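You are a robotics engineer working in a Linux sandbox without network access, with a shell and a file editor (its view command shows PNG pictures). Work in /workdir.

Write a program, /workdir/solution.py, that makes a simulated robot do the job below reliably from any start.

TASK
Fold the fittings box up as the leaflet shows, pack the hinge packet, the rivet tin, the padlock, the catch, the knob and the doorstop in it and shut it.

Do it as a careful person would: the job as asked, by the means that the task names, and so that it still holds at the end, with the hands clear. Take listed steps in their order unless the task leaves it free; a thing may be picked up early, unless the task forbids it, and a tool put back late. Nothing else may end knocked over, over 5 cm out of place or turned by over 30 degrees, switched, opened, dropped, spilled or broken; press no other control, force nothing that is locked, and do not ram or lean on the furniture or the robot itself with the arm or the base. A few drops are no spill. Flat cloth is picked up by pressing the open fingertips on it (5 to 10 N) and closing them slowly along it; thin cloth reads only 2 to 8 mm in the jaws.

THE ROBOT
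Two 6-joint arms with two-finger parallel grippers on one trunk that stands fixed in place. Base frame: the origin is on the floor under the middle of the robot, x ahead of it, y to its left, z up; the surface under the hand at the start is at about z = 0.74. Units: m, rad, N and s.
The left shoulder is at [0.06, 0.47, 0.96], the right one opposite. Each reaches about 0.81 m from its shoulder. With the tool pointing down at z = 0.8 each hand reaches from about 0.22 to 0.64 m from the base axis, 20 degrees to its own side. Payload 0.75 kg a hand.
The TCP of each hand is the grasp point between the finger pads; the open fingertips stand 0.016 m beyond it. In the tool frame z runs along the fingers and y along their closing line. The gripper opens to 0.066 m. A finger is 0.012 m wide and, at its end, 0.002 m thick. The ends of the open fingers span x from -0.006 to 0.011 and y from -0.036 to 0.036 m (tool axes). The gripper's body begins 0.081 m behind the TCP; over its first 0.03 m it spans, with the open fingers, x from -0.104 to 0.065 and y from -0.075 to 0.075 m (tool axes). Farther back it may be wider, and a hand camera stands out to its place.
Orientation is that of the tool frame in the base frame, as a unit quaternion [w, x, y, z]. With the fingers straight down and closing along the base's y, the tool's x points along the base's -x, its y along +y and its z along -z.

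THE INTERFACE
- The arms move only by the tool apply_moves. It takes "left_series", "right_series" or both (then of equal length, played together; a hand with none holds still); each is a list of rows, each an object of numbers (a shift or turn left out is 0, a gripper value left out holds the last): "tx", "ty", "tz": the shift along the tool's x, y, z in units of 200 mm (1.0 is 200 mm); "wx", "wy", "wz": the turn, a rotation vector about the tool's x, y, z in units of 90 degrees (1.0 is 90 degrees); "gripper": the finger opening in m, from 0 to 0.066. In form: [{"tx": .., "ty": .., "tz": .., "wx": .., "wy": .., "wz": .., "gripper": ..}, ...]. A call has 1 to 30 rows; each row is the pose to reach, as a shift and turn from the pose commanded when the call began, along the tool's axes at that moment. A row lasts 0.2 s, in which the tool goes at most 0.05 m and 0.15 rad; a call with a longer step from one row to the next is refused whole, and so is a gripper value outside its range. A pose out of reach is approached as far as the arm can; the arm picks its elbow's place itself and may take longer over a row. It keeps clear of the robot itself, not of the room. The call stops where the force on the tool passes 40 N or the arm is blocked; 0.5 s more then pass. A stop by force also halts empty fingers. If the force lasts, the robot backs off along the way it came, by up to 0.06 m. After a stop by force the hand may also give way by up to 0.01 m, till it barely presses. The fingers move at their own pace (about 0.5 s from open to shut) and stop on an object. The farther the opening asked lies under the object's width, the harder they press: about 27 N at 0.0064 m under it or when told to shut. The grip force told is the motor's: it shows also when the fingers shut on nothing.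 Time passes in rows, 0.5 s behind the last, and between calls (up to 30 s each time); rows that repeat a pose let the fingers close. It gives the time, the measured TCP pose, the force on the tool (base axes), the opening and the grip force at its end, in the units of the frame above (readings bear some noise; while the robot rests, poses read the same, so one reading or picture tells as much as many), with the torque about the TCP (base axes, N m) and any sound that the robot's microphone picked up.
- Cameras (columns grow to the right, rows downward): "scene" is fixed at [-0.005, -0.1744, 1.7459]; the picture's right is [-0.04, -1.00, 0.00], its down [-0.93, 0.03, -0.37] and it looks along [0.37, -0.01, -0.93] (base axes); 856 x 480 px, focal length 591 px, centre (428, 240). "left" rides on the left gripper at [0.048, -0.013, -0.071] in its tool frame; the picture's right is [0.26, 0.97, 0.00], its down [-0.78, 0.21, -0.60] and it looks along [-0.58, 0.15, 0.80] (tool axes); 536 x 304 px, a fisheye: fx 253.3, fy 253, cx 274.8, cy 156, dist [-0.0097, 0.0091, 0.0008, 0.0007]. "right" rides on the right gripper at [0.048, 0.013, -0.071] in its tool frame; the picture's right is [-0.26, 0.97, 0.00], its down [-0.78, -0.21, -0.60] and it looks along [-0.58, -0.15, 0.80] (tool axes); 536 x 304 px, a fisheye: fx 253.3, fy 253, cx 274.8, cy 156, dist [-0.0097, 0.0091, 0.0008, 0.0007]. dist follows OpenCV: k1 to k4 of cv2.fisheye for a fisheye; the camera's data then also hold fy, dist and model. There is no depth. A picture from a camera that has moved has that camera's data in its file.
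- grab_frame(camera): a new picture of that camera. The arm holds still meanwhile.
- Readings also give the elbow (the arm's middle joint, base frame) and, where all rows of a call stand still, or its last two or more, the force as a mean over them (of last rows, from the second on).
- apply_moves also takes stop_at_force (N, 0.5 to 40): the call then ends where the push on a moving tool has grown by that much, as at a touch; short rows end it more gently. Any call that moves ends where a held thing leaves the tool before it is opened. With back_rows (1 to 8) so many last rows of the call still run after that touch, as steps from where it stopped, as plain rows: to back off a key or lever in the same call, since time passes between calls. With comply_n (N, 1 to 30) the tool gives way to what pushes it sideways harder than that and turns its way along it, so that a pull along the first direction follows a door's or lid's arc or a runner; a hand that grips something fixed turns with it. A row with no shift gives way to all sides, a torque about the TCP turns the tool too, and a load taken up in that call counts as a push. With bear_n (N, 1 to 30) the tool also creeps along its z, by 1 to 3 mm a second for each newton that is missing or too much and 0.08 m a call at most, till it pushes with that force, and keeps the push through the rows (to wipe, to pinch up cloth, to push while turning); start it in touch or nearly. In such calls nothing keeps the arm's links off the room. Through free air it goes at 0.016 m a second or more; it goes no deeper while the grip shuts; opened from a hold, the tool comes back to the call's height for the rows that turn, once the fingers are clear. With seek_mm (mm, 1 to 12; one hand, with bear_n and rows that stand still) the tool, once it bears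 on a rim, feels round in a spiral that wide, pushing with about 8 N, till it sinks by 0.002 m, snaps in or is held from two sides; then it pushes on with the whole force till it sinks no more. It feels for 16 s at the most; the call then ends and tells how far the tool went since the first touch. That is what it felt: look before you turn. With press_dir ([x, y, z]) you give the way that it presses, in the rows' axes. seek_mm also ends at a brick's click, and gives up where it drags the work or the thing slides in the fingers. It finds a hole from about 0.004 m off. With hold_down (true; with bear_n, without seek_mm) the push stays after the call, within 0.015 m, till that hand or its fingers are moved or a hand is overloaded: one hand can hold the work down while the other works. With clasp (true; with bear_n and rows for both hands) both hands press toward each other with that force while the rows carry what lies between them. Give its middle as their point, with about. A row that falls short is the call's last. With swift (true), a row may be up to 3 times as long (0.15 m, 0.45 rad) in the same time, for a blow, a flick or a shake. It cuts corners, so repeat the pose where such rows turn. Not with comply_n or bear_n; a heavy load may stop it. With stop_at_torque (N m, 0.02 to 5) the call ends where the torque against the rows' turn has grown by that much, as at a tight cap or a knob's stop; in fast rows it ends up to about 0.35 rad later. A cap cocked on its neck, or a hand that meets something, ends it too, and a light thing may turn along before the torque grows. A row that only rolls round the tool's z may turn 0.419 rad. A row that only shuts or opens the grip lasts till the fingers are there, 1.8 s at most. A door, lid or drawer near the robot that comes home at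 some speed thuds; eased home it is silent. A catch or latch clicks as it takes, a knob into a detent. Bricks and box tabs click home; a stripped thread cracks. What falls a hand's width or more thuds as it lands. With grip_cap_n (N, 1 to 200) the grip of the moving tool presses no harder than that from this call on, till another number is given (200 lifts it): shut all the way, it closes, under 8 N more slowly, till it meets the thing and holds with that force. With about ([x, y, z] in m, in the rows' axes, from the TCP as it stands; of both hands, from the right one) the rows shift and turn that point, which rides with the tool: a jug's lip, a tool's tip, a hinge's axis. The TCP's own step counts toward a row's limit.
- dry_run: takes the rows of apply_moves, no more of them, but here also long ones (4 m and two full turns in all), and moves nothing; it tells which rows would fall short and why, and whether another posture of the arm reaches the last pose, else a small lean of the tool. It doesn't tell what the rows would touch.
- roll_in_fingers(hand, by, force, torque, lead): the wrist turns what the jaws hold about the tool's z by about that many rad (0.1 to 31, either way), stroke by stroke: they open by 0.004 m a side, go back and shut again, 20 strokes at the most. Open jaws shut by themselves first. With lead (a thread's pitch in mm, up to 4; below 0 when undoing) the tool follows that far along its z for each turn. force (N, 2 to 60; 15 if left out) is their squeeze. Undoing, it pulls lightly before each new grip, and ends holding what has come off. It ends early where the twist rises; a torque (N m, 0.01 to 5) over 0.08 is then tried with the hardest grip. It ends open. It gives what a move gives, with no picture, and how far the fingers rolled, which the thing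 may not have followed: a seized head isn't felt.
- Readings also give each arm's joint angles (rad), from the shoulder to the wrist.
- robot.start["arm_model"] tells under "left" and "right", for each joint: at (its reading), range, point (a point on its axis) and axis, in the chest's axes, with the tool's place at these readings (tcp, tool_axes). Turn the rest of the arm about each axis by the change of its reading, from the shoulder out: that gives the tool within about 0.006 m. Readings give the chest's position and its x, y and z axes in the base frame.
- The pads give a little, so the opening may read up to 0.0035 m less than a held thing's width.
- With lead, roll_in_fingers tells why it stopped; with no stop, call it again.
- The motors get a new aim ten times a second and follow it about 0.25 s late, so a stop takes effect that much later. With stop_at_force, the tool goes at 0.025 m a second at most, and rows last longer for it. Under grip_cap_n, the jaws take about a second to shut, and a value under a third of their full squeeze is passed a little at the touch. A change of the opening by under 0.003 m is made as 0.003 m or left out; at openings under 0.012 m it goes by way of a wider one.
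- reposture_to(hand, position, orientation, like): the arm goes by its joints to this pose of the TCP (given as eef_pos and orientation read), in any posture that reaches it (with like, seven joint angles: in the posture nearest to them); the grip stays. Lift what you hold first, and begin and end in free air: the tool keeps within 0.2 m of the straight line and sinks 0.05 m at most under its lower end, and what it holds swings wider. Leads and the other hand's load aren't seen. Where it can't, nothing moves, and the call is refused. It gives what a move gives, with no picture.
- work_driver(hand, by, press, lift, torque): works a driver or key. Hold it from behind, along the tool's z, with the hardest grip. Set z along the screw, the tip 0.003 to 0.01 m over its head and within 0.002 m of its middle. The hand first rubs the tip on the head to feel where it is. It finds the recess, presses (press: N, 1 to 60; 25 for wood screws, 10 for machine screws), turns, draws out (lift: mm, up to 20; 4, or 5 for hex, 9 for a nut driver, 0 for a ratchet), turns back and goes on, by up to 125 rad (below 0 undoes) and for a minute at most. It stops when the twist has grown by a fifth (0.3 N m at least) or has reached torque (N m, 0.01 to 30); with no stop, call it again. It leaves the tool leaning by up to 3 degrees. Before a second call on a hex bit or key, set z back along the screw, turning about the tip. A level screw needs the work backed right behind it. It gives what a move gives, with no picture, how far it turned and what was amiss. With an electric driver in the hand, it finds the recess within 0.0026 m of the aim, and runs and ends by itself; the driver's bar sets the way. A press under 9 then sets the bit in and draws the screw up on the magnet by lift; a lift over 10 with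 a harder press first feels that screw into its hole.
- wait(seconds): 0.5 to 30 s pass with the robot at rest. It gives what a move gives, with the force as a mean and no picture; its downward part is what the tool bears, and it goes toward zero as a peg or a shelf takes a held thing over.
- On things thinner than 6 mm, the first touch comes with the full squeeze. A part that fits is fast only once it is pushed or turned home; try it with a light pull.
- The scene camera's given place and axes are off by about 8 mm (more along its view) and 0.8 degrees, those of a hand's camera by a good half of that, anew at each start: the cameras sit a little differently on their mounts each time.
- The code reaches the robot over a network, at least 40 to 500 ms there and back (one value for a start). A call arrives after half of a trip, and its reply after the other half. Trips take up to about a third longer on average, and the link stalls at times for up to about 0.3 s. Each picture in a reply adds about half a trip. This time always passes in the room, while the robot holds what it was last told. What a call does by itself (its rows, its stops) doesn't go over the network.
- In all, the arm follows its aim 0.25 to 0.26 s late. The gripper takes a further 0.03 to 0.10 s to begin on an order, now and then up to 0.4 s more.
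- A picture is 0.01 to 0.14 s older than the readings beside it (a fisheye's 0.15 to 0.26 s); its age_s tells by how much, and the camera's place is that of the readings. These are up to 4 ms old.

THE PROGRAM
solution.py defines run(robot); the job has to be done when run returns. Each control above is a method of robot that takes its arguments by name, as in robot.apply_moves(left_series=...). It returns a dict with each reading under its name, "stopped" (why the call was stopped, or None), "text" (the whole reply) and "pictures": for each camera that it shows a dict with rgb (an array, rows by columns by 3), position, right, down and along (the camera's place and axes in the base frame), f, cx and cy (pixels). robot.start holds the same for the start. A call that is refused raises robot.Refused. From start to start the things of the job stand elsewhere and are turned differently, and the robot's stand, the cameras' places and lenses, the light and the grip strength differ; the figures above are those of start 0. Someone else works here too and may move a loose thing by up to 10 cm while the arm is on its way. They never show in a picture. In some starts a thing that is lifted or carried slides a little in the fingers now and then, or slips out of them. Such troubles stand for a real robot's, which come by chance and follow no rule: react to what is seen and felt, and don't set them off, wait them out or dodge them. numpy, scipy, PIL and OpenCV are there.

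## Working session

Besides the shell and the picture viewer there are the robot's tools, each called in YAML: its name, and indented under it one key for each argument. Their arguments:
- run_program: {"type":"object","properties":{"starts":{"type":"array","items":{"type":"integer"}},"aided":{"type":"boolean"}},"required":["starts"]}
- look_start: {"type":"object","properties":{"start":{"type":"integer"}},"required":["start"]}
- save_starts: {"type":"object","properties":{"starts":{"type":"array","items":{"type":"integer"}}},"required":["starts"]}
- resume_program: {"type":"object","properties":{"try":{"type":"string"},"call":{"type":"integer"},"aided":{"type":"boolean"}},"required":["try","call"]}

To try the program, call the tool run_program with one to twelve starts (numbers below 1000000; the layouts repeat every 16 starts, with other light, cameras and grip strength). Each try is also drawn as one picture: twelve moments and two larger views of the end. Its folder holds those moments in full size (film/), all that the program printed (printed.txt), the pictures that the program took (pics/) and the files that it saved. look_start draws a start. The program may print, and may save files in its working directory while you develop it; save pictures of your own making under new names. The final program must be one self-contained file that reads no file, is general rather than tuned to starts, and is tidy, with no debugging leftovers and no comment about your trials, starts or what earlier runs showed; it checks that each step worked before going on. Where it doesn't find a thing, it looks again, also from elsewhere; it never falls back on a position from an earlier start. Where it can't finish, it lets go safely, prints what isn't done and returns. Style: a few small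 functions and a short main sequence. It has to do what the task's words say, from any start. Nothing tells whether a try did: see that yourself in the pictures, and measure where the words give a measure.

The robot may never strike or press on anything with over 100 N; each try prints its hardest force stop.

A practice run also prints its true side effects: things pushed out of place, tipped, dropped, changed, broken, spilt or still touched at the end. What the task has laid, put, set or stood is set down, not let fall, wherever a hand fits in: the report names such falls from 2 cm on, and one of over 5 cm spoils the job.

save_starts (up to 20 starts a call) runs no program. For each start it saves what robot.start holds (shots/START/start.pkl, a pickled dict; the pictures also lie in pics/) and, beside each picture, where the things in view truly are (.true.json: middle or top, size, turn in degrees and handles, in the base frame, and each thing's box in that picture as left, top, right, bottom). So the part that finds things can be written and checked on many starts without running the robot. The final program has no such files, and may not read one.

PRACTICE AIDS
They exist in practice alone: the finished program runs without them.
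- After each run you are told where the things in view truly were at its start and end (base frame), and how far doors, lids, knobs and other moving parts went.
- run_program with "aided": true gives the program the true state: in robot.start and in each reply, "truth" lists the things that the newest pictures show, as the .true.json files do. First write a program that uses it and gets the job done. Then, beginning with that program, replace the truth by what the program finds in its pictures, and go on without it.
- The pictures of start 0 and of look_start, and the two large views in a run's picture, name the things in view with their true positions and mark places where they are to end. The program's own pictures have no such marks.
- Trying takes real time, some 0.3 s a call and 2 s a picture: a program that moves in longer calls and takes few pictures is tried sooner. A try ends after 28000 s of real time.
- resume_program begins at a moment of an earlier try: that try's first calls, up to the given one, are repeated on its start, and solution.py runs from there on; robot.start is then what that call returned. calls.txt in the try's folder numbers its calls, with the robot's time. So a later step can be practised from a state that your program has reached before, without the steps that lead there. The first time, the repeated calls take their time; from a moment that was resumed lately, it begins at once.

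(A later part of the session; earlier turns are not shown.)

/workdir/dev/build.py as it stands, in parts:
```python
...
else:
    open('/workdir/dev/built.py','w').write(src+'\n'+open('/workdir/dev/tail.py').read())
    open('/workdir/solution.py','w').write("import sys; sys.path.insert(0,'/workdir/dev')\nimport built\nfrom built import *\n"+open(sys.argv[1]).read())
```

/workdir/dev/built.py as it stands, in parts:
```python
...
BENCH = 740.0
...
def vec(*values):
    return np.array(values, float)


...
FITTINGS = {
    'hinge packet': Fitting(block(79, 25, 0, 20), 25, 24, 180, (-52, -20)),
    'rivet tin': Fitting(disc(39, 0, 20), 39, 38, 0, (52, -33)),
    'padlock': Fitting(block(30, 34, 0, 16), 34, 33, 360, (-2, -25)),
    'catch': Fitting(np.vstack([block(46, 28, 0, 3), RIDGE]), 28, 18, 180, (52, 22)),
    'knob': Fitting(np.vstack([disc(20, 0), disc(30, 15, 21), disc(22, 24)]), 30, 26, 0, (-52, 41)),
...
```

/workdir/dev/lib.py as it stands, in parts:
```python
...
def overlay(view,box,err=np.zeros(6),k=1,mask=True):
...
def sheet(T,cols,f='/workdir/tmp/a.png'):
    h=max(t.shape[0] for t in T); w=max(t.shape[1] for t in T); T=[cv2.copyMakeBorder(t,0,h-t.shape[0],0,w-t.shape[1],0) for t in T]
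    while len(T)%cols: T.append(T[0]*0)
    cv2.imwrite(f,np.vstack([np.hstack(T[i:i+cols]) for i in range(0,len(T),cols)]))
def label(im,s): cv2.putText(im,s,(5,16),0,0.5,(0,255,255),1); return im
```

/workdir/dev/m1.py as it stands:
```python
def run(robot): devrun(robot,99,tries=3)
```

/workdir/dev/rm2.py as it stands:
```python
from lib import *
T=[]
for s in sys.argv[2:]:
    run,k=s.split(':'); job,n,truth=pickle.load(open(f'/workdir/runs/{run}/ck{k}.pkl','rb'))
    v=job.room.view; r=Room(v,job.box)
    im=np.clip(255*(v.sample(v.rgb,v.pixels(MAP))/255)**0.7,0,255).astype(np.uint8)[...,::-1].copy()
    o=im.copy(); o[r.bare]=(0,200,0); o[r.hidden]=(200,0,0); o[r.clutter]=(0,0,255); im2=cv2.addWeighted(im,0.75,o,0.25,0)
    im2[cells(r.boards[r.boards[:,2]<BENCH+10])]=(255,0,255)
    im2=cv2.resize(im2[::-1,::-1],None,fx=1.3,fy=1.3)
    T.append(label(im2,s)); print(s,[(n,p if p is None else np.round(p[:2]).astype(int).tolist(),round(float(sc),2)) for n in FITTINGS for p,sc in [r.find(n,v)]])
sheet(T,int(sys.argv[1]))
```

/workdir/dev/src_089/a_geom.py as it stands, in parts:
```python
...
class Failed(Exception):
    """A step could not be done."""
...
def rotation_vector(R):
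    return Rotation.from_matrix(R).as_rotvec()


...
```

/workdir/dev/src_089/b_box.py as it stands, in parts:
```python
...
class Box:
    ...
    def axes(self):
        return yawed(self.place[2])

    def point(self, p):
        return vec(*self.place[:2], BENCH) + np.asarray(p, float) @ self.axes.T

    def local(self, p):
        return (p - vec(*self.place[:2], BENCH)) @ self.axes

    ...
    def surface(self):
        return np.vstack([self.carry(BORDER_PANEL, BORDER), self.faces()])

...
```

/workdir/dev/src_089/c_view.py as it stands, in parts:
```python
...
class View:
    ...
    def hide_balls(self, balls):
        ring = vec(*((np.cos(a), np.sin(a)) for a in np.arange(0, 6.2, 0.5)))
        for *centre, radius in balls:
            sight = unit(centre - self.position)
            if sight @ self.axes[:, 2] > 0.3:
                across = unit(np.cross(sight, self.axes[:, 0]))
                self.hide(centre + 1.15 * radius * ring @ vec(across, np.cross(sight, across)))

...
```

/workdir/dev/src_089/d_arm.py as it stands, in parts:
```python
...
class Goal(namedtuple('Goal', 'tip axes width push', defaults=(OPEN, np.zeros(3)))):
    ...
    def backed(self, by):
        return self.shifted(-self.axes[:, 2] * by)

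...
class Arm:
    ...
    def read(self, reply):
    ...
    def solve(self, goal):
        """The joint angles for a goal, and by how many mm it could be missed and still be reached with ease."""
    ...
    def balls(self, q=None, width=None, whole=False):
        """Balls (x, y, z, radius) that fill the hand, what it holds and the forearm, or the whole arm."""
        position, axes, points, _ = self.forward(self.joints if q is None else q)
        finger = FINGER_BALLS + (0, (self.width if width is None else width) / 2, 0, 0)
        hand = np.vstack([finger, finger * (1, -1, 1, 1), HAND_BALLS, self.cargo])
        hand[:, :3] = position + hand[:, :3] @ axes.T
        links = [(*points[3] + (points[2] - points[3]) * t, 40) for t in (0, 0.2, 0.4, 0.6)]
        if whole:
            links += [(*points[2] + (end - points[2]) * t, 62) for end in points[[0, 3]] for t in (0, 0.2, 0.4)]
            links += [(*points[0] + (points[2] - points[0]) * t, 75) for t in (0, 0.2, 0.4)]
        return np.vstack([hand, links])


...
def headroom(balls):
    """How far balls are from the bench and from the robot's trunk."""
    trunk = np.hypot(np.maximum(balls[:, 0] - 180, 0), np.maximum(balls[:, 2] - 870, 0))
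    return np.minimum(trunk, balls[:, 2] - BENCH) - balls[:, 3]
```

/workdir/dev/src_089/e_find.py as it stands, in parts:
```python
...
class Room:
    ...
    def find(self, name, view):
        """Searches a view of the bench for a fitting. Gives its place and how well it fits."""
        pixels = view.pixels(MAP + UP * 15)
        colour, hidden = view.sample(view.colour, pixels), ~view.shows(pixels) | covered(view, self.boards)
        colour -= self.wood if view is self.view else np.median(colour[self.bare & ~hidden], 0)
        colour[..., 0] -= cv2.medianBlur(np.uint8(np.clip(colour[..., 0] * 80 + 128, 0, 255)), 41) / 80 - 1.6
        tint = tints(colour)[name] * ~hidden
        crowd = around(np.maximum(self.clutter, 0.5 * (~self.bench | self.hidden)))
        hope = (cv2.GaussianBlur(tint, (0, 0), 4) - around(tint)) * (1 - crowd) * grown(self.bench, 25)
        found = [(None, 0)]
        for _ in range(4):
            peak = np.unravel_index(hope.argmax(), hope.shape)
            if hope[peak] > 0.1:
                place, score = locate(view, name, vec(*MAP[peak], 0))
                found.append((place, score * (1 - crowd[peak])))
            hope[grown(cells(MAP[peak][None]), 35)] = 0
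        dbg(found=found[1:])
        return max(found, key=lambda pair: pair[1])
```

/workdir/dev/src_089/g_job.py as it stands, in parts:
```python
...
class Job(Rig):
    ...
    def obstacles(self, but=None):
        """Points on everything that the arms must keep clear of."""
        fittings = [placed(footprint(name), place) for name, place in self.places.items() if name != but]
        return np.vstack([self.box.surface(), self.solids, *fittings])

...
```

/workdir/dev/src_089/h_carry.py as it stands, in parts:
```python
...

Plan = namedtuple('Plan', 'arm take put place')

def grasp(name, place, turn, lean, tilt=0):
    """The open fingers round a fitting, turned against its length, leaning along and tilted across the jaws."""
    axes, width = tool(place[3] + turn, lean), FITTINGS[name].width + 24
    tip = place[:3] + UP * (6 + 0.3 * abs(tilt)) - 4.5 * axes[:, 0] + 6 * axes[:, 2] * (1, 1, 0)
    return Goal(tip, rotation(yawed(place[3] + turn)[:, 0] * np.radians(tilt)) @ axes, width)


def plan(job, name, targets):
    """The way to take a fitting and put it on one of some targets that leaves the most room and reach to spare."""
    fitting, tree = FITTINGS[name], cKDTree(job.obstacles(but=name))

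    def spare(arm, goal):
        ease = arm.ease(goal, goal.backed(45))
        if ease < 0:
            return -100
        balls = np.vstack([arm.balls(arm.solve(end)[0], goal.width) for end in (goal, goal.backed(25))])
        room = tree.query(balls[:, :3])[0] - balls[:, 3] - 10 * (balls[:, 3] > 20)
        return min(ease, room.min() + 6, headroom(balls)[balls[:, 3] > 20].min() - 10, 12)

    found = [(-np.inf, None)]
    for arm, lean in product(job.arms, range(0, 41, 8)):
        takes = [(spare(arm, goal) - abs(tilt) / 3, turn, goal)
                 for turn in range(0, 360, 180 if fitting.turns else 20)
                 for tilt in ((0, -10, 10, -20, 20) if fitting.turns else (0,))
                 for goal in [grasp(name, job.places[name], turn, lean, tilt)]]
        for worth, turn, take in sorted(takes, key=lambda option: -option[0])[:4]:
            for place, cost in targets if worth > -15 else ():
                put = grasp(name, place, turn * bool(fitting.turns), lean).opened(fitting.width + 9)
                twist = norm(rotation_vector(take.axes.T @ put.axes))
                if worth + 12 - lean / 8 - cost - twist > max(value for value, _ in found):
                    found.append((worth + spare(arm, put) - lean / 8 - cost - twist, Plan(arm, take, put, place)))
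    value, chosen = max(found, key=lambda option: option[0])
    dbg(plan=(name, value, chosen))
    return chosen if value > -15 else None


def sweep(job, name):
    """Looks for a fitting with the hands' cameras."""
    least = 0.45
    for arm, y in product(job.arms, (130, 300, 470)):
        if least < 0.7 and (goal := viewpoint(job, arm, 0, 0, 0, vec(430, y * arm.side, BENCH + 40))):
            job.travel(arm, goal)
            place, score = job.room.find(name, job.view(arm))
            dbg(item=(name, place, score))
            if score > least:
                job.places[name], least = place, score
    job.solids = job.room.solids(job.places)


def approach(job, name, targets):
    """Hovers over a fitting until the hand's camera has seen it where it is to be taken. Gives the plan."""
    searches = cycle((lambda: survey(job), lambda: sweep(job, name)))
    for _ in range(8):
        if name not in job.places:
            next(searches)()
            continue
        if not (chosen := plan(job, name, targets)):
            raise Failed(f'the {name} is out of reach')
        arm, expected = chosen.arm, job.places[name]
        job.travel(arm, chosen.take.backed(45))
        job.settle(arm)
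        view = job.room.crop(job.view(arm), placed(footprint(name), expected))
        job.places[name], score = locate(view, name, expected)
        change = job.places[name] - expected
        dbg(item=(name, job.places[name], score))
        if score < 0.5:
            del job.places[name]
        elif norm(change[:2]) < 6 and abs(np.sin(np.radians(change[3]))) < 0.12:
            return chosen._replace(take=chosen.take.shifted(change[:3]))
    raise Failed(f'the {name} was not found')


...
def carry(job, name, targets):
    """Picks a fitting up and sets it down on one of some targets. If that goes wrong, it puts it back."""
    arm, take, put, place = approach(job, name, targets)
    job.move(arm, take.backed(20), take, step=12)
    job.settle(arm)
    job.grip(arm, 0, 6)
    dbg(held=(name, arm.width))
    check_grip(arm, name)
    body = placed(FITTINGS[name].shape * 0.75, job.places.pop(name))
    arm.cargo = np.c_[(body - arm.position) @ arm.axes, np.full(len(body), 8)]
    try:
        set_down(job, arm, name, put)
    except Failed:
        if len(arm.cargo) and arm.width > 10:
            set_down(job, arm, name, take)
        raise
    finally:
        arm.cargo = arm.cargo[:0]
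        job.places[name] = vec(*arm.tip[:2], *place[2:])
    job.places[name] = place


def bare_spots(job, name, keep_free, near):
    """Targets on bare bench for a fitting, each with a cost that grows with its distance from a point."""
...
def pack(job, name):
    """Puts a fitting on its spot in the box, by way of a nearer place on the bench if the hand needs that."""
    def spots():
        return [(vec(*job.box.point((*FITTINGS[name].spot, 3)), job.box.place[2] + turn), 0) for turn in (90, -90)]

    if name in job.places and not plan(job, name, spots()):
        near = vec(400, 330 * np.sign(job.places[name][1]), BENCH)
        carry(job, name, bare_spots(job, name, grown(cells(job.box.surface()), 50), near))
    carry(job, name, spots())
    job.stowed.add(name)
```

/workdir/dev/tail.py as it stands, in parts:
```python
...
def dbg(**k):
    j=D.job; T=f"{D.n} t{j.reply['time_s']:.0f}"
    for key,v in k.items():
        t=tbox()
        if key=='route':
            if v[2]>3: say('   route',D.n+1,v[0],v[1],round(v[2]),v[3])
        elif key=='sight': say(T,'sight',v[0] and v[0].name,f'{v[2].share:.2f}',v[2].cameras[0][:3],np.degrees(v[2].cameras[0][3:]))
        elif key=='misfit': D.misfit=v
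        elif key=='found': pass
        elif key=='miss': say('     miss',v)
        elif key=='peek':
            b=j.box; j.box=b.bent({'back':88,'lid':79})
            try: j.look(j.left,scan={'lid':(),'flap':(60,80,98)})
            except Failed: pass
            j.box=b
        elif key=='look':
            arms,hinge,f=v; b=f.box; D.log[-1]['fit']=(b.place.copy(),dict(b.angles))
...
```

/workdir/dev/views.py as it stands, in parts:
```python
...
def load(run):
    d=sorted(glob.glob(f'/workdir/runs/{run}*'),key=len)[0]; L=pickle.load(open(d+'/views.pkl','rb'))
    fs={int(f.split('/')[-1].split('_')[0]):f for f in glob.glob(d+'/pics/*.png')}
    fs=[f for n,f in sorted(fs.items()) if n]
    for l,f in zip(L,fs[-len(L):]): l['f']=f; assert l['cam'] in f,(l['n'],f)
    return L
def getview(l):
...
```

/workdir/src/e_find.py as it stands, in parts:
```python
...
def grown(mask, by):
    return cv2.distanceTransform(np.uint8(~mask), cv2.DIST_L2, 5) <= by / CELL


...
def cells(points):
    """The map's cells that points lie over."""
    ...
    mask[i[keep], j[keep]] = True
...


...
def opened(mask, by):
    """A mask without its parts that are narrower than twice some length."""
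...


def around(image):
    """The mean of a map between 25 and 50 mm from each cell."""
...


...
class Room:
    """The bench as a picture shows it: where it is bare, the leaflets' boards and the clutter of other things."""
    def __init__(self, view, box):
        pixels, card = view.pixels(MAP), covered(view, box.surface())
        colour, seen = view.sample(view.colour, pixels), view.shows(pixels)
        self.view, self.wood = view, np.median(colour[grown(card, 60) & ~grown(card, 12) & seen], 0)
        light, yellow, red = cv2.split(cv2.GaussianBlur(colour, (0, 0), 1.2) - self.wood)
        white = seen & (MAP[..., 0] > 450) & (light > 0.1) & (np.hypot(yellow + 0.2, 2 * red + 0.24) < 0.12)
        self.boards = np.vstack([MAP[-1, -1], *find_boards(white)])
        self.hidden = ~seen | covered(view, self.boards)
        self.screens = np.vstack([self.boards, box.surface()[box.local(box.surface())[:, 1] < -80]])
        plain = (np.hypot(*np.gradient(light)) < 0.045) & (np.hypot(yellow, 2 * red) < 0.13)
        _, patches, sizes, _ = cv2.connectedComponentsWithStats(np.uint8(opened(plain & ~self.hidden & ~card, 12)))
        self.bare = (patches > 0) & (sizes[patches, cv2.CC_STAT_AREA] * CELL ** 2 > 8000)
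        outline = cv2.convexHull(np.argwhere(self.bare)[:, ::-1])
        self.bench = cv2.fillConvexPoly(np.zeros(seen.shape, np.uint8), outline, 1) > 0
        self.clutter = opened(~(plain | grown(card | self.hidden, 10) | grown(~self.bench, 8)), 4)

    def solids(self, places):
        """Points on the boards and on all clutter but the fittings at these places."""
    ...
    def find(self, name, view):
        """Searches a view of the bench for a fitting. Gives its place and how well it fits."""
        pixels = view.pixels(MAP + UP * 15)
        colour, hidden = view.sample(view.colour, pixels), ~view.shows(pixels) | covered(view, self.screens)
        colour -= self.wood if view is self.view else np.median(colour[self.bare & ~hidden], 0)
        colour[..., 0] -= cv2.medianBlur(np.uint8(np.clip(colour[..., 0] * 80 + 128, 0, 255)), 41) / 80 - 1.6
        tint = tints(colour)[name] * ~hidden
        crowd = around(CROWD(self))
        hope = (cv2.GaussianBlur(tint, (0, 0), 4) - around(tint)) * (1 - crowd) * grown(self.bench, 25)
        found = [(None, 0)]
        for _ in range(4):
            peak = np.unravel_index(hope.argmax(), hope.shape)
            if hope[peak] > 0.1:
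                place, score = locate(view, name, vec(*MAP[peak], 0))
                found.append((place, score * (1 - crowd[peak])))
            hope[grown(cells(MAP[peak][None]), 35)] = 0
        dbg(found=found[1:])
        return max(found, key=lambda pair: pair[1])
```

```bash
cd /workdir/dev; python3 - <<'E'
from views import *
T=[]
for run,n in (('089_start75',676),('089_start63',6),('089_start83',5),('085_start62',5)):
    l=[l for l in load(run) if l['n']==n][0]; v=getview(l)
    print(run,v.position,{k:np.round(a['tip']) for k,a in l['arms'].items()})
    T.append(label(overlay(v,None),run))
sheet(T,2)
E
```

```text
089_start75 [-291.94 -932.86 2053.21] {'left': array([299., 610., 982.]), 'right': array([-184., -760.,  981.])}
089_start63 [-138.9 -914.2 2161.5] {'left': array([301., 610., 982.]), 'right': array([ -53., -778.,  978.])}
089_start83 [ -11.2   29.6 2109.9] {'left': array([300., 609., 983.]), 'right': array([ 302., -610.,  980.])}
085_start62 [ -57.9  682.7 1916.4] {'left': array([299., 619., 983.]), 'right': array([ 298., -619.,  980.])}
```

View /workdir/tmp/a.png

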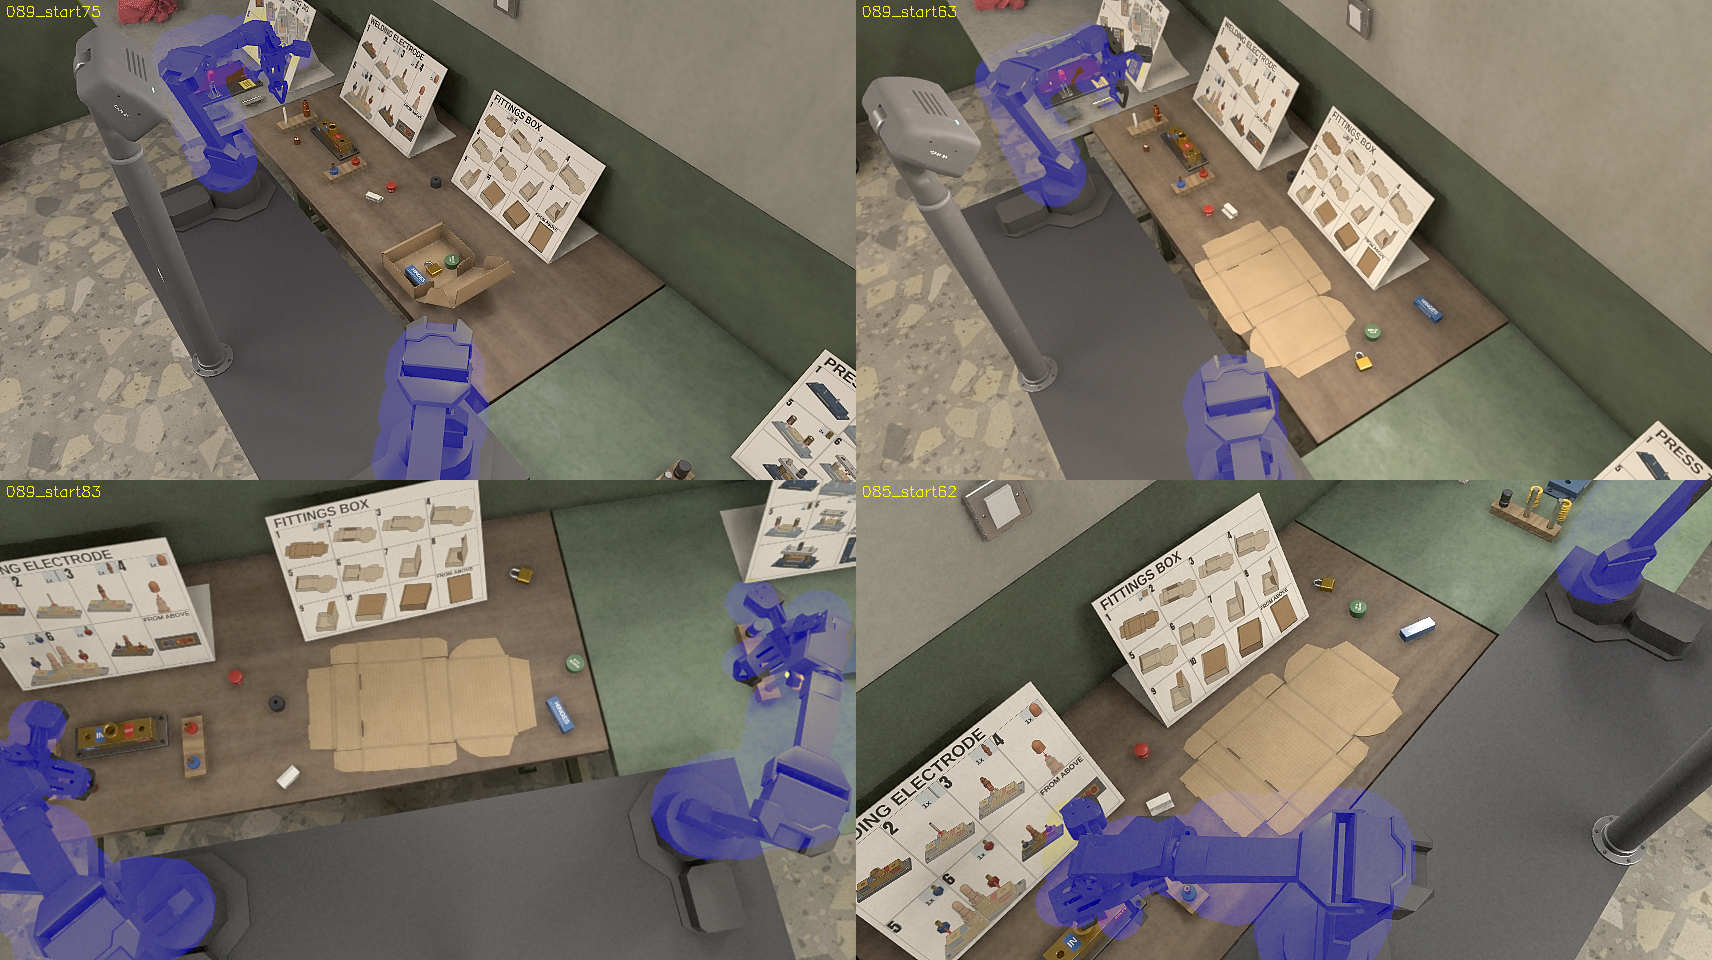

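```bash
cd /workdir; python3 - <<'E'
p='src/e_find.py'; s=open(p).read()
s=s.replace('''        self.screens = np.vstack([self.boards, box.surface()[box.local(box.surface())[:, 1] < -80]])
''','')
s=s.replace("self.screens","self.boards")
s=s.replace("crowd = around(CROWD(self))","crowd = around(np.maximum(self.clutter, 0.5 * (~self.bench | self.hidden)))")
open(p,'w').write(s)
p='src/d_arm.py'; s=open(p).read()
s=s.replace('''            links += [(*points[2] + (end - points[2]) * t, 62) for end in points[[0, 3]] for t in (0, 0.2, 0.4)]
''','''            links += [(*points[2] + (points[3] - points[2]) * t, 62) for t in (-0.17, 0, 0.2, 0.4)]
            links += [(*points[2] + (points[0] - points[2]) * t, 62) for t in (0.2, 0.4)]
''')
open(p,'w').write(s)
E
cd dev; python3 - <<'E'
from views import *
T=[]
for run,n in (('089_start75',676),('085_start62',5)):
    job,_,_=pickle.load(open(f'/workdir/runs/{run}/ck1.pkl','rb'))
    l=[l for l in load(run) if l['n']==n][0]; v=getview(l); v.free[:]=1
    for a in job.arms: v.hide_balls(a.balls(l['arms'][a.name]['q'],whole=True))
    T.append(label(overlay(v,None)[240:480,250:700],run))
sheet(T,2)
job,n,truth=pickle.load(open('/workdir/runs/089_start72/ck11.pkl','rb'))
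print(job.places.get('knob'))
name='knob'; job.places[name]=vec(633,281,740,0)
tree = cKDTree(job.obstacles(but=name)); arm=job.left
for lean in range(0,65,8):
    R=[]
    for turn in range(0,360,10):
        goal=grasp(name,job.places[name],turn,lean)
        ease = arm.ease(goal, goal.backed(45))
        balls = np.vstack([arm.balls(arm.solve(end)[0], goal.width) for end in (goal, goal.backed(25))])
        room = tree.query(balls[:, :3])[0] - balls[:, 3] - 10 * (balls[:, 3] > 20)
        R.append((round(min(ease,room.min()+6,headroom(balls)[balls[:,3]>20].min()-10)),turn,round(ease),round(room.min()+6),round(headroom(balls)[balls[:,3]>20].min()-10)))
    print(lean,sorted(R)[::-1][:3])
E
```

```text
[634. 271. 740.   0.]
0 [(-20, 240, -18, -20, 37), (-21, 80, -21, -21, 38), (-23, 190, 0, -23, 37)]
8 [(-22, 10, 19, -22, 38), (-24, 300, 16, -24, 38), (-25, 350, 22, -25, 38)]
16 [(-24, 10, 45, -24, 37), (-25, 350, 51, -25, 37), (-26, 0, 48, -26, 37)]
24 [(-22, 0, 74, -22, 35), (-25, 320, 73, -25, 35), (-25, 300, 57, -25, 35)]
32 [(-19, 40, 48, -19, 31), (-20, 50, 30, -20, 31), (-21, 60, -3, -21, 31)]
40 [(-10, 40, 53, -10, 20), (-18, 30, 74, -18, 20), (-21, 50, 26, -21, 20)]
48 [(-10, 40, 47, -10, 6), (-15, 30, 70, -15, 6), (-21, 50, 17, -21, 6)]
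56 [(-12, 30, 61, -12, -8), (-13, 40, 36, -13, -8), (-19, 0, 59, -19, -8)]
64 [(-23, 40, 21, -14, -23), (-23, 30, 47, -10, -23), (-23, 20, 67, -20, -23)]
```

View /workdir/tmp/a.png

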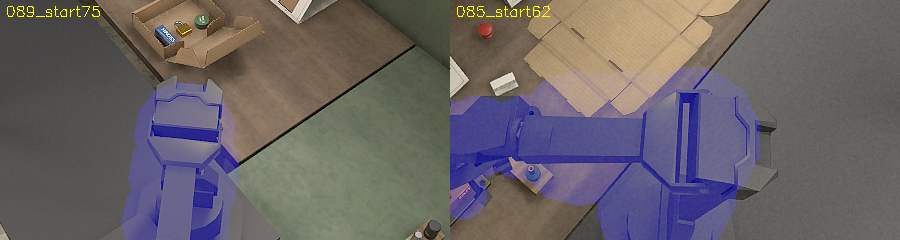

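```bash
cd /workdir; python3 - <<'E'
p='src/h_carry.py'; s=open(p).read()
old=s[s.index("    found = [(-np.inf, None)]"):s.index("def sweep")]
new='''    found = [(-np.inf, None)]
    for arm, lean in product(job.arms, range(0, 57, 8)):
        takes = [(spare(arm, goal) - abs(tilt) / 3, turn, goal)
                 for turn in range(0, 360, 180 if fitting.turns else 10)
                 for tilt in ((0, -10, 10, -20, 20) if fitting.turns else (0,))
                 for goal in [grasp(name, job.places[name], turn, lean, tilt)]]
        for worth, turn, take in sorted(takes, key=lambda option: -option[0])[:4 if fitting.turns else 8]:
            for place, cost in targets if worth > -24 else ():
                put = grasp(name, place, turn * bool(fitting.turns), lean).opened(fitting.width + 9)
                value = 2 * worth - lean / 8 - cost - norm(rotation_vector(take.axes.T @ put.axes))
                if value + 12 > max(value for value, _ in found) and (room := spare(arm, put)) > -12:
                    found.append((value + room, Plan(arm, take, put, place)))
                    dbg(parts=(worth, room, lean))
    dbg(plan=(name, *max(found, key=lambda option: option[0])))
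    return max(found, key=lambda option: option[0])[1]


'''
s=s.replace(old,new)
open(p,'w').write(s)
s=open('dev/tail.py').read().replace("elif key=='found': pass","elif key in('found','parts'): pass"); open('dev/tail.py','w').write(s)
E
python3 dev/build.py dev/m1.py; cd dev; cat > t12.py <<'E'
from lib import *
import lib
for f in sorted(glob.glob('/workdir/runs/08[89]*/ck11.pkl')):
    job,n,truth=pickle.load(open(f,'rb')); out=[]; t0=time.time()
    job.room=Room(job.room.view,job.box); job.solids=job.room.solids(job.places)
    tree=cKDTree(job.obstacles())
    for name in FITTINGS:
        if name not in job.places: out.append('-'); continue
        spots=[(vec(*job.box.point((*FITTINGS[name].spot, 3)), job.box.place[2] + turn), 0) for turn in (90, -90)]
        for alt in (0,1):
            P=[]; lib.dbg=lambda **k: P.append(k['parts']) if 'parts' in k else None
            c=plan(job,name,spots)
            if c:
                lean=round(np.degrees(np.arccos(-c.put.axes[2,2]))); w=max((p for p in P if p[2]==lean),key=lambda p:2*p[0]+p[1])
                out.append(f"{'*'*alt}{c.arm.name[0]}{lean}:{w[0]:.0f},{w[1]:.0f}"); break
            near = vec(400, 330 * np.sign(job.places[name][1]), BENCH)
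            spots=bare_spots(job, name, grown(cells(job.box.surface()), 50), near)
        else: out.append('NONE')
        job.places[name]=vec(*job.box.point((*FITTINGS[name].spot, 3)), job.box.place[2] + 90)
    print(f.split('/')[-2],*out,f'{time.time()-t0:.1f}s')
E
python3 t12.py
```

```text
088_start64 r0:12,-2 r0:12,-5 r0:12,10 l8:9,-2 l0:12,-3 l0:12,10 1.2s
088_start66 r0:12,-2 r0:12,-5 r0:12,10 l0:12,-3 l0:12,-3 l0:12,10 1.1s
088_start67 r0:12,-2 r0:12,-5 r24:12,5 l0:12,-3 l0:12,-3 l0:12,10 1.2s
089_start63 r0:5,-2 r0:12,-5 r0:12,10 l0:12,-3 l0:12,-3 - 0.8s
089_start72 r0:12,-2 r8:12,-4 r0:12,10 l0:9,-3 l8:-22,-3 l0:9,10 0.9s
089_start75 r0:12,-2 r0:12,-5 - l0:12,-3 l0:12,-3 l0:12,10 1.0s
089_start76 r0:12,-2 r24:12,-7 r0:12,10 r32:-4,-8 - - 0.4s
089_start77 r0:12,-2 r8:12,-4 r0:12,10 l0:12,-3 l0:12,-3 l0:12,10 1.3s
089_start78 r0:12,-2 r8:12,-4 r0:12,10 l0:12,-3 l0:12,-3 l0:12,10 1.0s
089_start79 r0:5,-2 r0:12,-5 r0:12,10 l0:12,-3 l0:12,-3 l16:-20,7 1.0s
089_start80 r0:12,-2 r0:12,-5 r0:12,10 l0:12,-3 l0:12,-3 l24:7,-6 1.0s
089_start82 r0:12,-2 r0:12,-5 r0:12,10 l8:12,-2 l0:12,-3 l0:12,10 1.1s
089_start83 r0:12,-2 r0:12,-5 r24:12,9 l0:12,-3 l0:12,-3 l0:12,10 1.2s
089_start84 r0:12,-2 r0:12,-5 r0:12,10 l0:12,-3 l24:12,-5 l0:12,10 1.1s
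```

```bash
cd /workdir; grep -h "plan\|item" runs/089_start79/log.txt | cut -c1-150; cd dev; python3 rm2.py 1 089_start79:11; python3 - <<'E'
from lib import *
job,n,truth=pickle.load(open('/workdir/runs/089_start79/ck11.pkl','rb')); print(job.places)
E
```

```text
28 t74 plan padlock 23.8 ('right', [0.0, 0.0, -1.0], [548, -372, 740, 90])
33 t83 item padlock [ 452 -342  740   79] 0.82 [-2.2  2.8  0.   0. ]
47 t103 plan catch 24.0 ('left', [0.0, 0.0, -1.0], [455, 345, 740, 90])
53 t114 item catch [432 270 740  96] 0.95 [-5.5  3.   0.   0. ]
62 t130 plan knob 23.8 ('left', [0.0, 0.0, -1.0], [320, 322, 740, 0])
67 t137 item knob [378 300 740   0] 0.92 [-7.5  2.5  0.   0. ]
555 t1024 plan hinge packet 3.2 ('right', [0.34, 0.02, -0.94], [328, 5, 743, -91])
555 t1024 plan hinge packet 3.2 ('right', [0.34, 0.02, -0.94], [328, 5, 743, -91])
560 t1034 item hinge packet [ 711 -320  740  323] 0.00 [99.  -0.5  0.  40. ]
564 t1041 plan hinge packet 8.1 ('right', [0.0, 0.0, -1.0], [328, 5, 743, 89])
569 t1051 item hinge packet [ 610 -314  740  103] 0.95 [-2.   4.5  0.   0. ]
585 t1077 plan rivet tin 6.0 ('right', [0.07, 0.12, -0.99], [435, -10, 743, 89])
585 t1077 plan rivet tin 6.0 ('right', [0.07, 0.12, -0.99], [435, -10, 743, 89])
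590 t1088 item rivet tin [ 524 -284  740    0] 0.94 [-1.   5.5  0.   0. ]
602 t1108 plan rivet tin 6.4 ('right', [0.02, 0.14, -0.99], [435, -10, 743, 89])
602 t1108 plan rivet tin 6.4 ('right', [0.02, 0.14, -0.99], [435, -10, 743, 89])
605 t1115 item rivet tin [ 524 -287  740    0] 0.91 [-1.5  4.   0.   0. ]
621 t1140 plan padlock 23.0 ('right', [0.0, 0.0, -1.0], [381, -1, 743, 89])
621 t1140 plan padlock 23.0 ('right', [0.0, 0.0, -1.0], [381, -1, 743, 89])
625 t1147 item padlock [ 546 -370  740   90] 0.85 [-2.3  6.5  0.   1. ]
634 t1166 plan catch 9.4 ('left', [0.0, 0.0, -1.0], [436, 45, 743, 89])
634 t1166 plan catch 9.4 ('left', [0.0, 0.0, -1.0], [436, 45, 743, 89])
639 t1180 item catch [450 343 740  94] 0.95 [-5.5  2.   0.   4. ]
653 t1202 plan knob 8.4 ('left', [0.0, 0.0, -1.0], [332, 66, 743, 89])
653 t1202 plan knob 8.4 ('left', [0.0, 0.0, -1.0], [332, 66, 743, 89])
657 t1210 item knob [322 325 740   0] 0.93 [-5.5  2.   0.   0. ]
668 t1229 plan doorstop -14.1 ('left', [0.38, -0.14, -0.91], [382, 61, 743, 89])
668 t1229 plan doorstop -14.1 ('left', [0.38, -0.14, -0.91], [382, 61, 743, 89])
672 t1237 item doorstop [662 286 740   0] 0.98 [-4.   2.5  0.   0. ]
089_start79:11 [('hinge packet', [686, -308], 0.75), ('rivet tin', [525, -286], 0.82), ('padlock', [546, -370], 0.62), ('catch', [450, 342], 0.93), ('knob', [322, 323], 0.86), ('doorstop', [660, 288], 0.66)]
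{'hinge packet': array([ 685.5, -308.5,  740. ,   94. ]), 'padlock': array([ 545.5, -370. ,  740. ,   90. ]), 'rivet tin': array([ 525. , -285.5,  740. ,    0. ]), 'catch': array([450.5, 342. , 740. ,  92. ]), 'doorstop': array([659.5, 287.5, 740. ,   0. ]), 'knob': array([321.5, 323. , 740. ,   0. ])}
```

View /workdir/tmp/a.png

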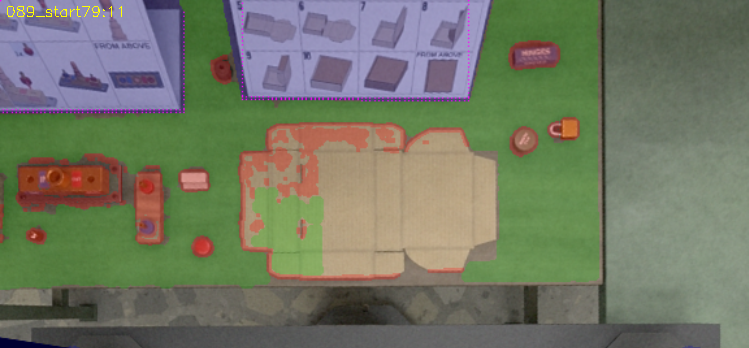

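```bash
cd /workdir; python3 - <<'E'
p='src/h_carry.py'; s=open(p).read()
s=s.replace("Plan = namedtuple('Plan', 'arm take put place')","Plan = namedtuple('Plan', 'value arm take put place', defaults=[None] * 4)")
old=s[s.index("    found = [(-np.inf, None)]"):s.index("def sweep")]
new='''    chosen = Plan(-np.inf)
    for arm, lean in product(job.arms, range(0, 57, 8)):
        takes = [(spare(arm, goal) - abs(tilt) / 3, turn, goal)
                 for turn in range(0, 360, 180 if fitting.turns else 10)
                 for tilt in ((0, -10, 10, -20, 20) if fitting.turns else (0,))
                 for goal in [grasp(name, job.places[name], turn, lean, tilt)]]
        for worth, turn, take in sorted(takes, key=lambda option: -option[0])[:4 if fitting.turns else 8]:
            for place, cost in targets if worth > -28 else ():
                put = grasp(name, place, turn * bool(fitting.turns), lean).opened(fitting.width + 9)
                value = 2 * worth - lean / 8 - cost - norm(rotation_vector(take.axes.T @ put.axes))
                if value + 12 > chosen.value and (room := spare(arm, put)) > max(-12, chosen.value - value):
                    chosen = Plan(value + room, arm, take, put, place)
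                    dbg(parts=(worth, room, lean))
    dbg(plan=(name, chosen.value, chosen.arm and chosen))
    return chosen


'''
s=s.replace(old,new)
s=s.replace('''        if not (chosen := plan(job, name, targets)):
            raise Failed(f'the {name} is out of reach')
        arm, expected = chosen.arm, job.places[name]
''','''        chosen = plan(job, name, targets)
        arm, expected = chosen.arm, job.places[name]
        if not arm:
            raise Failed(f'the {name} is out of reach')
''')
s=s.replace("    arm, take, put, place = approach(job, name, targets)","    _, arm, take, put, place = approach(job, name, targets)")
s=s.replace('''    if name in job.places and not plan(job, name, spots()):
        near = vec(400, 330 * np.sign(job.places[name][1]), BENCH)
        carry(job, name, bare_spots(job, name, grown(cells(job.box.surface()), 50), near))
''','''    if name in job.places:
        near = vec(400, 330 * np.sign(job.places[name][1]), BENCH)
        stops = bare_spots(job, name, grown(cells(job.box.surface()), 50), near)
        if plan(job, name, stops).value > plan(job, name, spots()).value + 26:
            carry(job, name, stops)
''')
open(p,'w').write(s)
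E
python3 dev/build.py dev/m1.py; cd dev; cat > t12.py <<'E'
from lib import *
import lib
for f in sorted(glob.glob('/workdir/runs/08[589]*/ck11.pkl')):
    job,n,truth=pickle.load(open(f,'rb')); out=[]; t0=time.time()
    ck,_,_=pickle.load(open(f.replace('ck11','ck2'),'rb'))
    r=Room(ck.room.view,ck.box); job.solids=r.solids(ck.places); job.room=r
    if 'start63' in f: job.places['doorstop']=vec(660,288,740,0)
    for name in FITTINGS:
        if name not in job.places: out.append('-'); continue
        spots=[(vec(*job.box.point((*FITTINGS[name].spot, 3)), job.box.place[2] + turn), 0) for turn in (90, -90)]
        near = vec(400, 330 * np.sign(job.places[name][1]), BENCH)
        R=[]
        for tg in (spots,bare_spots(job, name, grown(cells(job.box.surface()), 50), near)):
            P=[]; lib.dbg=lambda **k: P.append(k['parts']) if 'parts' in k else None
            c=plan(job,name,tg); R.append((c.value,f"{c.arm.name[0]}{P[-1][2]}:{P[-1][0]:.0f},{P[-1][1]:.0f}" if P else 'NONE'))
        out.append(R[0][1]+('->'+R[1][1] if R[1][0]>R[0][0]+26 else ''))
        job.places[name]=vec(*job.box.point((*FITTINGS[name].spot, 3)), job.box.place[2] + 90)
    print(f.split('/')[-2],*out,f'{time.time()-t0:.1f}s')
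E
python3 t12.py
```

```text
085_start48 r0:12,-2 r0:12,-5 r0:12,10 l0:12,-3 l0:12,-3 l24:12,7 5.2s
085_start58 r0:12,-2 r0:12,-5 r0:12,10 l0:12,-3 l0:12,-3 l0:12,10 5.8s
088_start64 r0:12,-2 r0:12,-5 r0:12,10 l8:12,-2 l0:12,-3 l0:12,10 5.5s
088_start66 r0:12,-2 r0:12,-5 r0:12,10 l0:12,-3 l0:12,-3 l0:12,10 5.0s
088_start67 r0:12,-2 r0:12,-5 r24:12,5 l0:12,-3 l0:12,-3 l0:12,10 5.6s
089_start63 r0:5,-2 r0:12,-5 r0:12,10 l0:12,-3 l0:12,-3 l16:-20,7 4.5s
089_start72 r0:12,-2 r8:12,-4 r0:12,10 l0:9,-3 l32:-16,-8 l0:9,10 4.9s
089_start75 r0:12,-2 r0:12,-5 - l0:12,-3 l0:12,-3 l0:12,10 4.6s
089_start76 r8:7,-1 r24:12,-7 r8:7,10 r32:-4,-8 - - 2.0s
089_start77 r0:12,-2 r8:12,-4 r0:12,10 l0:12,-3 l0:12,-3 l0:12,10 5.4s
089_start78 r0:12,-2 r8:12,-4 r0:12,10 l0:12,-3 l0:12,-3 l0:12,10 5.9s
089_start79 r0:5,-2 r0:12,-5 r0:12,10 l0:12,-3 l0:12,-3 l16:-20,7->l40:-9,12 4.5s
089_start80 r0:12,-2 r0:12,-5 r0:12,10 l0:12,-3 l0:12,-3 l24:7,-6 4.8s
089_start82 r0:12,-2 r0:12,-5 r0:12,10 l8:12,-2 l0:12,-3 l0:12,10 5.2s
089_start83 r0:12,-2 r0:12,-5 r24:12,9 l0:12,-3 l0:12,-3 l0:12,10 5.3s
089_start84 r0:12,-2 r0:12,-5 r0:12,10 l0:12,-3 l24:12,-5 l0:12,10 4.7s
```

```bash
cd /workdir; python3 - <<'E'
p='src/h_carry.py'; s=open(p).read()
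s=s.replace('''        room = tree.query(balls[:, :3])[0] - balls[:, 3] - 10 * (balls[:, 3] > 20)
        return min(ease, room.min() + 6, headroom(balls)[balls[:, 3] > 20].min() - 10, 12)
''','''        room = (tree.query(balls[:, :3])[0] - balls[:, 3] - 10 * (balls[:, 3] > 20)).min()
        return min(ease, room + 6, 3 * room + 28, headroom(balls)[balls[:, 3] > 20].min() - 10, 12)
''')
s=s.replace("worth > -28","worth > -70").replace("value = 2 * worth -","value = worth -").replace("max(-12, chosen.value - value)","max(-26, chosen.value - value)")
s=s.replace("        if ease < 0:\n            return -100","        if ease < 0:\n            return -np.inf")
open(p,'w').write(s)
E
python3 dev/build.py dev/m1.py; cd dev; python3 t12.py | grep "63\|72\|79\|80\|67"; ./sum.sh 089_start81 5 5 | head -50; ./sum.sh 089_start77 5 5;  ./sum.sh 089_start83 5 5
```

```text
088_start67 r0:12,-2 r0:12,-5 r24:12,5 l0:12,-3 l0:12,-3 l0:12,10 4.9s
089_start63 r0:5,-2 r0:12,-5 r0:12,10 l0:12,-3 l0:12,-3 l16:-49,7->l40:-25,12 4.3s
089_start72 r0:12,-2 r8:12,-4 r0:12,10 l0:9,-3 l32:-38,-15->l40:-32,12 l0:9,10 4.9s
089_start79 r0:5,-2 r0:12,-5 r0:12,10 l0:12,-3 l0:12,-3 l16:-50,7->l40:-16,12 4.9s
089_start80 r0:12,-2 r0:12,-5 r0:12,10 l0:12,-3 l0:12,-3 l24:7,-8 5.0s
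## 089_start81
==== step 5 call 307 t679 cpu45 00:48 locking the front wall
311 t690 state 85 [391 47 0] F=78 T=68 I=4 fs=76 ns=81 ffe=93 nfe=89 nbe=-10 l[ 9 82 57]e[-1 3 -2]w66F[-7 9 5] r[ 3 -59 6]e[ 0 -1 0]w66F[-1 1 24]
314 t694 state 112 [391 47 0] F=85 I=27 fs=76 ns=81 ffe=93 nfe=90 nbe=-10 l[13 53 34]e[4 7 1]w48F[-7 9 10] r[ 3 -59 6]e[ 0 -1 0]w66F[-1 1 24]
317 t699 state 160 [391 48 0] F=89 I=59 fs=76 ns=81 ffe=90 nfe=90 nbe=-10 l[11 57 21]e[1 2 3]w24F[-6 4 -1] r[ 3 -59 6]e[0 0 1]w66F[ 5 6 18]
320 t703 state low [391 48 0] F=89 I=57 fs=76 ns=81 ffe=90 nfe=90 nbe=-10 l[11 56 18]e[ 1 -5 6]w27F[ 5 -9 3] r[ 3 -59 6]e[0 0 1]w66F[ 5 5 17]
322 t707 state pinched [390 49 1] F=89 I=68 fs=76 ns=81 ffe=90 nfe=90 nbe=-10 l[11 57 24]e[-1 -9 6]w20F[ 10 -18 -14] r[ 2 -60 7]e[0 0 1]w65F[-2 1 18]
326 t712 state low [390 48 1] F=89 I=60 fs=90 ns=81 ffe=90 nfe=90 nbe=-10 l[17 58 24]e[ 5 -3 12]w23F[-8 10 7] r[ 3 -59 6]e[0 0 1]w65F[ 4 7 16]
328 t716 state pinched [387 50 2] F=89 I=67 fs=90 ns=81 ffe=90 nfe=90 nbe=-10 l[16 58 30]e[ 0 -6 6]w18F[ 12 -17 -14] r[ 3 -59 7]e[-1 1 2]w65F[ 3 5 18]
331 t720 state low [387 50 2] F=90 I=60 fs=90 ns=81 ffe=90 nfe=90 nbe=-10 l[23 57 25]e[ 7 -1 14]w21F[-10 12 9] r[ 3 -60 6]e[-2 1 1]w65F[ 2 4 17]
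333 t724 state pinched [383 52 4] F=89 I=67 fs=90 ns=81 ffe=90 nfe=90 nbe=-10 l[24 58 32]e[ 2 -4 5]w18F[ 14 -18 -14] r[ 3 -61 7]e[-3 2 2]w66F[ 0 4 18]
336 t729 state low [383 51 4] F=90 I=61 fs=90 ns=81 ffe=91 nfe=91 nbe=-10 l[29 58 25]e[ 8 1 13]w22F[-8 12 9] r[ 3 -60 6]e[-4 2 1]w66F[ 2 4 16]
338 t733 state pinched [381 53 5] F=89 I=69 fs=90 ns=81 ffe=90 nfe=90 nbe=-10 l[29 58 31]e[ 4 -2 6]w18F[ 12 -15 -8] r[ 3 -62 7]e[-4 3 2]w66F[ 0 4 19]
343 t738 look lr lock_front 0.41 [386 42 4] [ 4.5 -9.5 0.1] F=53/52 T=45/56 I=50/39 fs=82/89 nfe=81/90
343 t738 FAILED the tabs do not click ['lock_front:1843'] l[ 24 54 115]e[ 1 -2 9]w31F[ 0 -1 -8] r[ 3 -61 6]e[-4 2 1]w66F[ 0 3 19]
352 t762 item hinge packet [ 494 -380 740 315] 0.54 [ 8. -3.5 0. -1. ]
352 t762 look S review 0.47 [388 48 4] [ 6.4 -3. 0.1] T=44/56 I=50/39
361 t789 look S inspect 0.50 [387 44 4] [ 4.6 -6.9 -0.1] F=52/52 T=51/56 I=45/39
361 t789 look S inspect 0.50 [387 44 4] [ 4.6 -7. -0.1] T=53/56
361 t789 look S inspect 0.50 [387 44 4] [ 4.6 -7. -0.1] I=38/39
361 t789 look S inspect 0.50 [387 44 4] [ 4.6 -7. -0.1] F=51/52
361 t789 look S inspect 0.50 [387 44 4] [ 4.6 -7. -0.1] T=60/56
370 t830 FAILED stopped in row 10 (left hand): FORCE 40 N ['lock_front:1839', 'roll_wall:1556', 'move:854', 'play:839'] l[10 44 61]e[0 0 0]w48F[-4 4 2] r[ 5 -61 6]e[0 0 0]w66F[-1 -2 3]
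379 t851 look S review 0.45 [388 43 4] [ 4.8 -6.1 -0.4] I=57/38 nfe=98/88
388 t878 look S inspect 0.41 [387 42 3] [ 4.2 -7.3 -0.7] F=50/52 T=77/52 I=64/38 nfe=106/83
388 t878 look S inspect 0.47 [387 42 3] [ 3.8 -7.2 -0.6] T=45/52 I=45/38 nfe=99/83
388 t878 look S inspect 0.48 [387 42 3] [ 3.9 -7.1 -0.6] I=39/38 nfe=99/83
388 t878 look S inspect 0.48 [387 42 3] [ 3.9 -7.1 -0.6] F=52/52 nfe=99/83
388 t878 look S inspect 0.48 [387 42 3] [ 4. -7.2 -0.6] T=54/52 nfe=99/83
396 t918 FAILED stopped in row 7 (left hand): FORCE 40 N ['lock_front:1839', 'roll_wall:1556', 'move:854', 'play:839'] l[ 8 62 60]e[0 0 0]w45F[ 2 -4 4] r[ 4 -61 6]e[0 0 0]w66F[-3 -3 2]
## 089_start77
==== step 5 call 317 t666 cpu49 00:48 locking the front wall
322 t677 state 85 [401 39 -1] F=76 T=69 I=4 fs=76 ns=80 ffe=90 nfe=86 nbe=-8 l[ 0 96 58]e[ 0 5 -1]w66F[-9 8 4] r[ -8 -48 6]e[ 0 -1 0]w65F[ 0 1 25]
325 t682 state 112 [401 38 -1] F=86 I=27 fs=76 ns=90 ffe=92 nfe=89 nbe=-8 l[ 5 67 33]e[5 8 1]w48F[-7 8 9] r[ -8 -47 6]e[ 0 -1 0]w66F[-1 1 23]
327 t684 state 160 [401 38 -1] F=89 I=62 fs=76 ns=90 ffe=90 nfe=90 nbe=-8 l[ 4 72 22]e[4 2 4]w23F[-6 4 7] r[ -8 -47 6]e[ 0 -1 0]w65F[ 0 1 24]
330 t688 state low [401 39 -1] F=89 I=63 fs=90 ns=90 ffe=90 nfe=90 nbe=-8 l[ 2 71 16]e[ 2 -4 4]w27F[ 6 -8 8] r[ -8 -48 6]e[ 0 -1 0]w65F[ 0 1 24]
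332 t692 state pinched [399 40 0] F=90 T=74 fs=90 ns=89 ffe=90 nfe=90 nbe=-8 l[ 3 76 18]e[-1 -3 2]w8F[ 8 -16 -9] r[ -8 -47 6]e[-1 0 0]w65F[-4 0 24]
 !! 335 heard: click, click
## 089_start83
==== step 5 call 282 t554 cpu47 00:45 locking the front wall
287 t564 state 85 [398 35 0] F=73 T=70 I=4 fs=76 ns=80 ffe=88 nfe=85 nbe=-11 l[ 4 92 59]e[3 3 0]w66F[-6 7 4] r[ -6 -49 6]e[ 0 -2 1]w66F[ 0 3 18]
290 t567 state 112 [398 35 0] F=84 I=16 fs=76 ns=80 ffe=99 nfe=94 nbe=-11 l[ 9 61 39]e[8 4 7]w48F[-8 10 15] r[ -6 -49 6]e[ 0 -2 0]w66F[ 0 2 19]
292 t569 state 160 [398 35 0] F=89 I=63 fs=90 ns=80 ffe=90 nfe=90 nbe=-11 l[10 69 24]e[9 1 6]w24F[-5 3 6] r[ -6 -49 6]e[ 0 -2 1]w66F[ 1 2 19]
295 t573 state low [398 35 0] F=89 I=63 fs=90 ns=80 ffe=90 nfe=90 nbe=-11 l[ 7 68 19]e[ 6 -4 7]w28F[ 5 -7 8] r[ -6 -49 6]e[ 0 -2 1]w66F[ 1 2 20]
297 t577 state pinched [395 39 2] F=89 T=76 fs=90 ns=80 ffe=90 nfe=90 nbe=-11 l[ 7 67 26]e[ 0 -7 7]w14F[ 9 -17 -8] r[ -6 -51 7]e[-1 0 2]w66F[ 0 2 18]
300 t581 state low [395 38 2] F=89 T=71 fs=89 ns=80 ffe=90 nfe=90 nbe=-11 l[12 71 14]e[6 2 3]w18F[-8 8 4] r[ -6 -51 6]e[-1 0 1]w66F[-1 3 18]
302 t584 state pinched [394 39 2] F=90 T=70 I=110 fs=88 ns=80 ffe=90 nfe=90 nbe=-11 l[11 71 17]e[ 3 -3 2]w9F[ 11 -17 -10] r[ -5 -51 7]e[-2 0 1]w66F[ 2 5 17]
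 !! 305 heard: click, click
```

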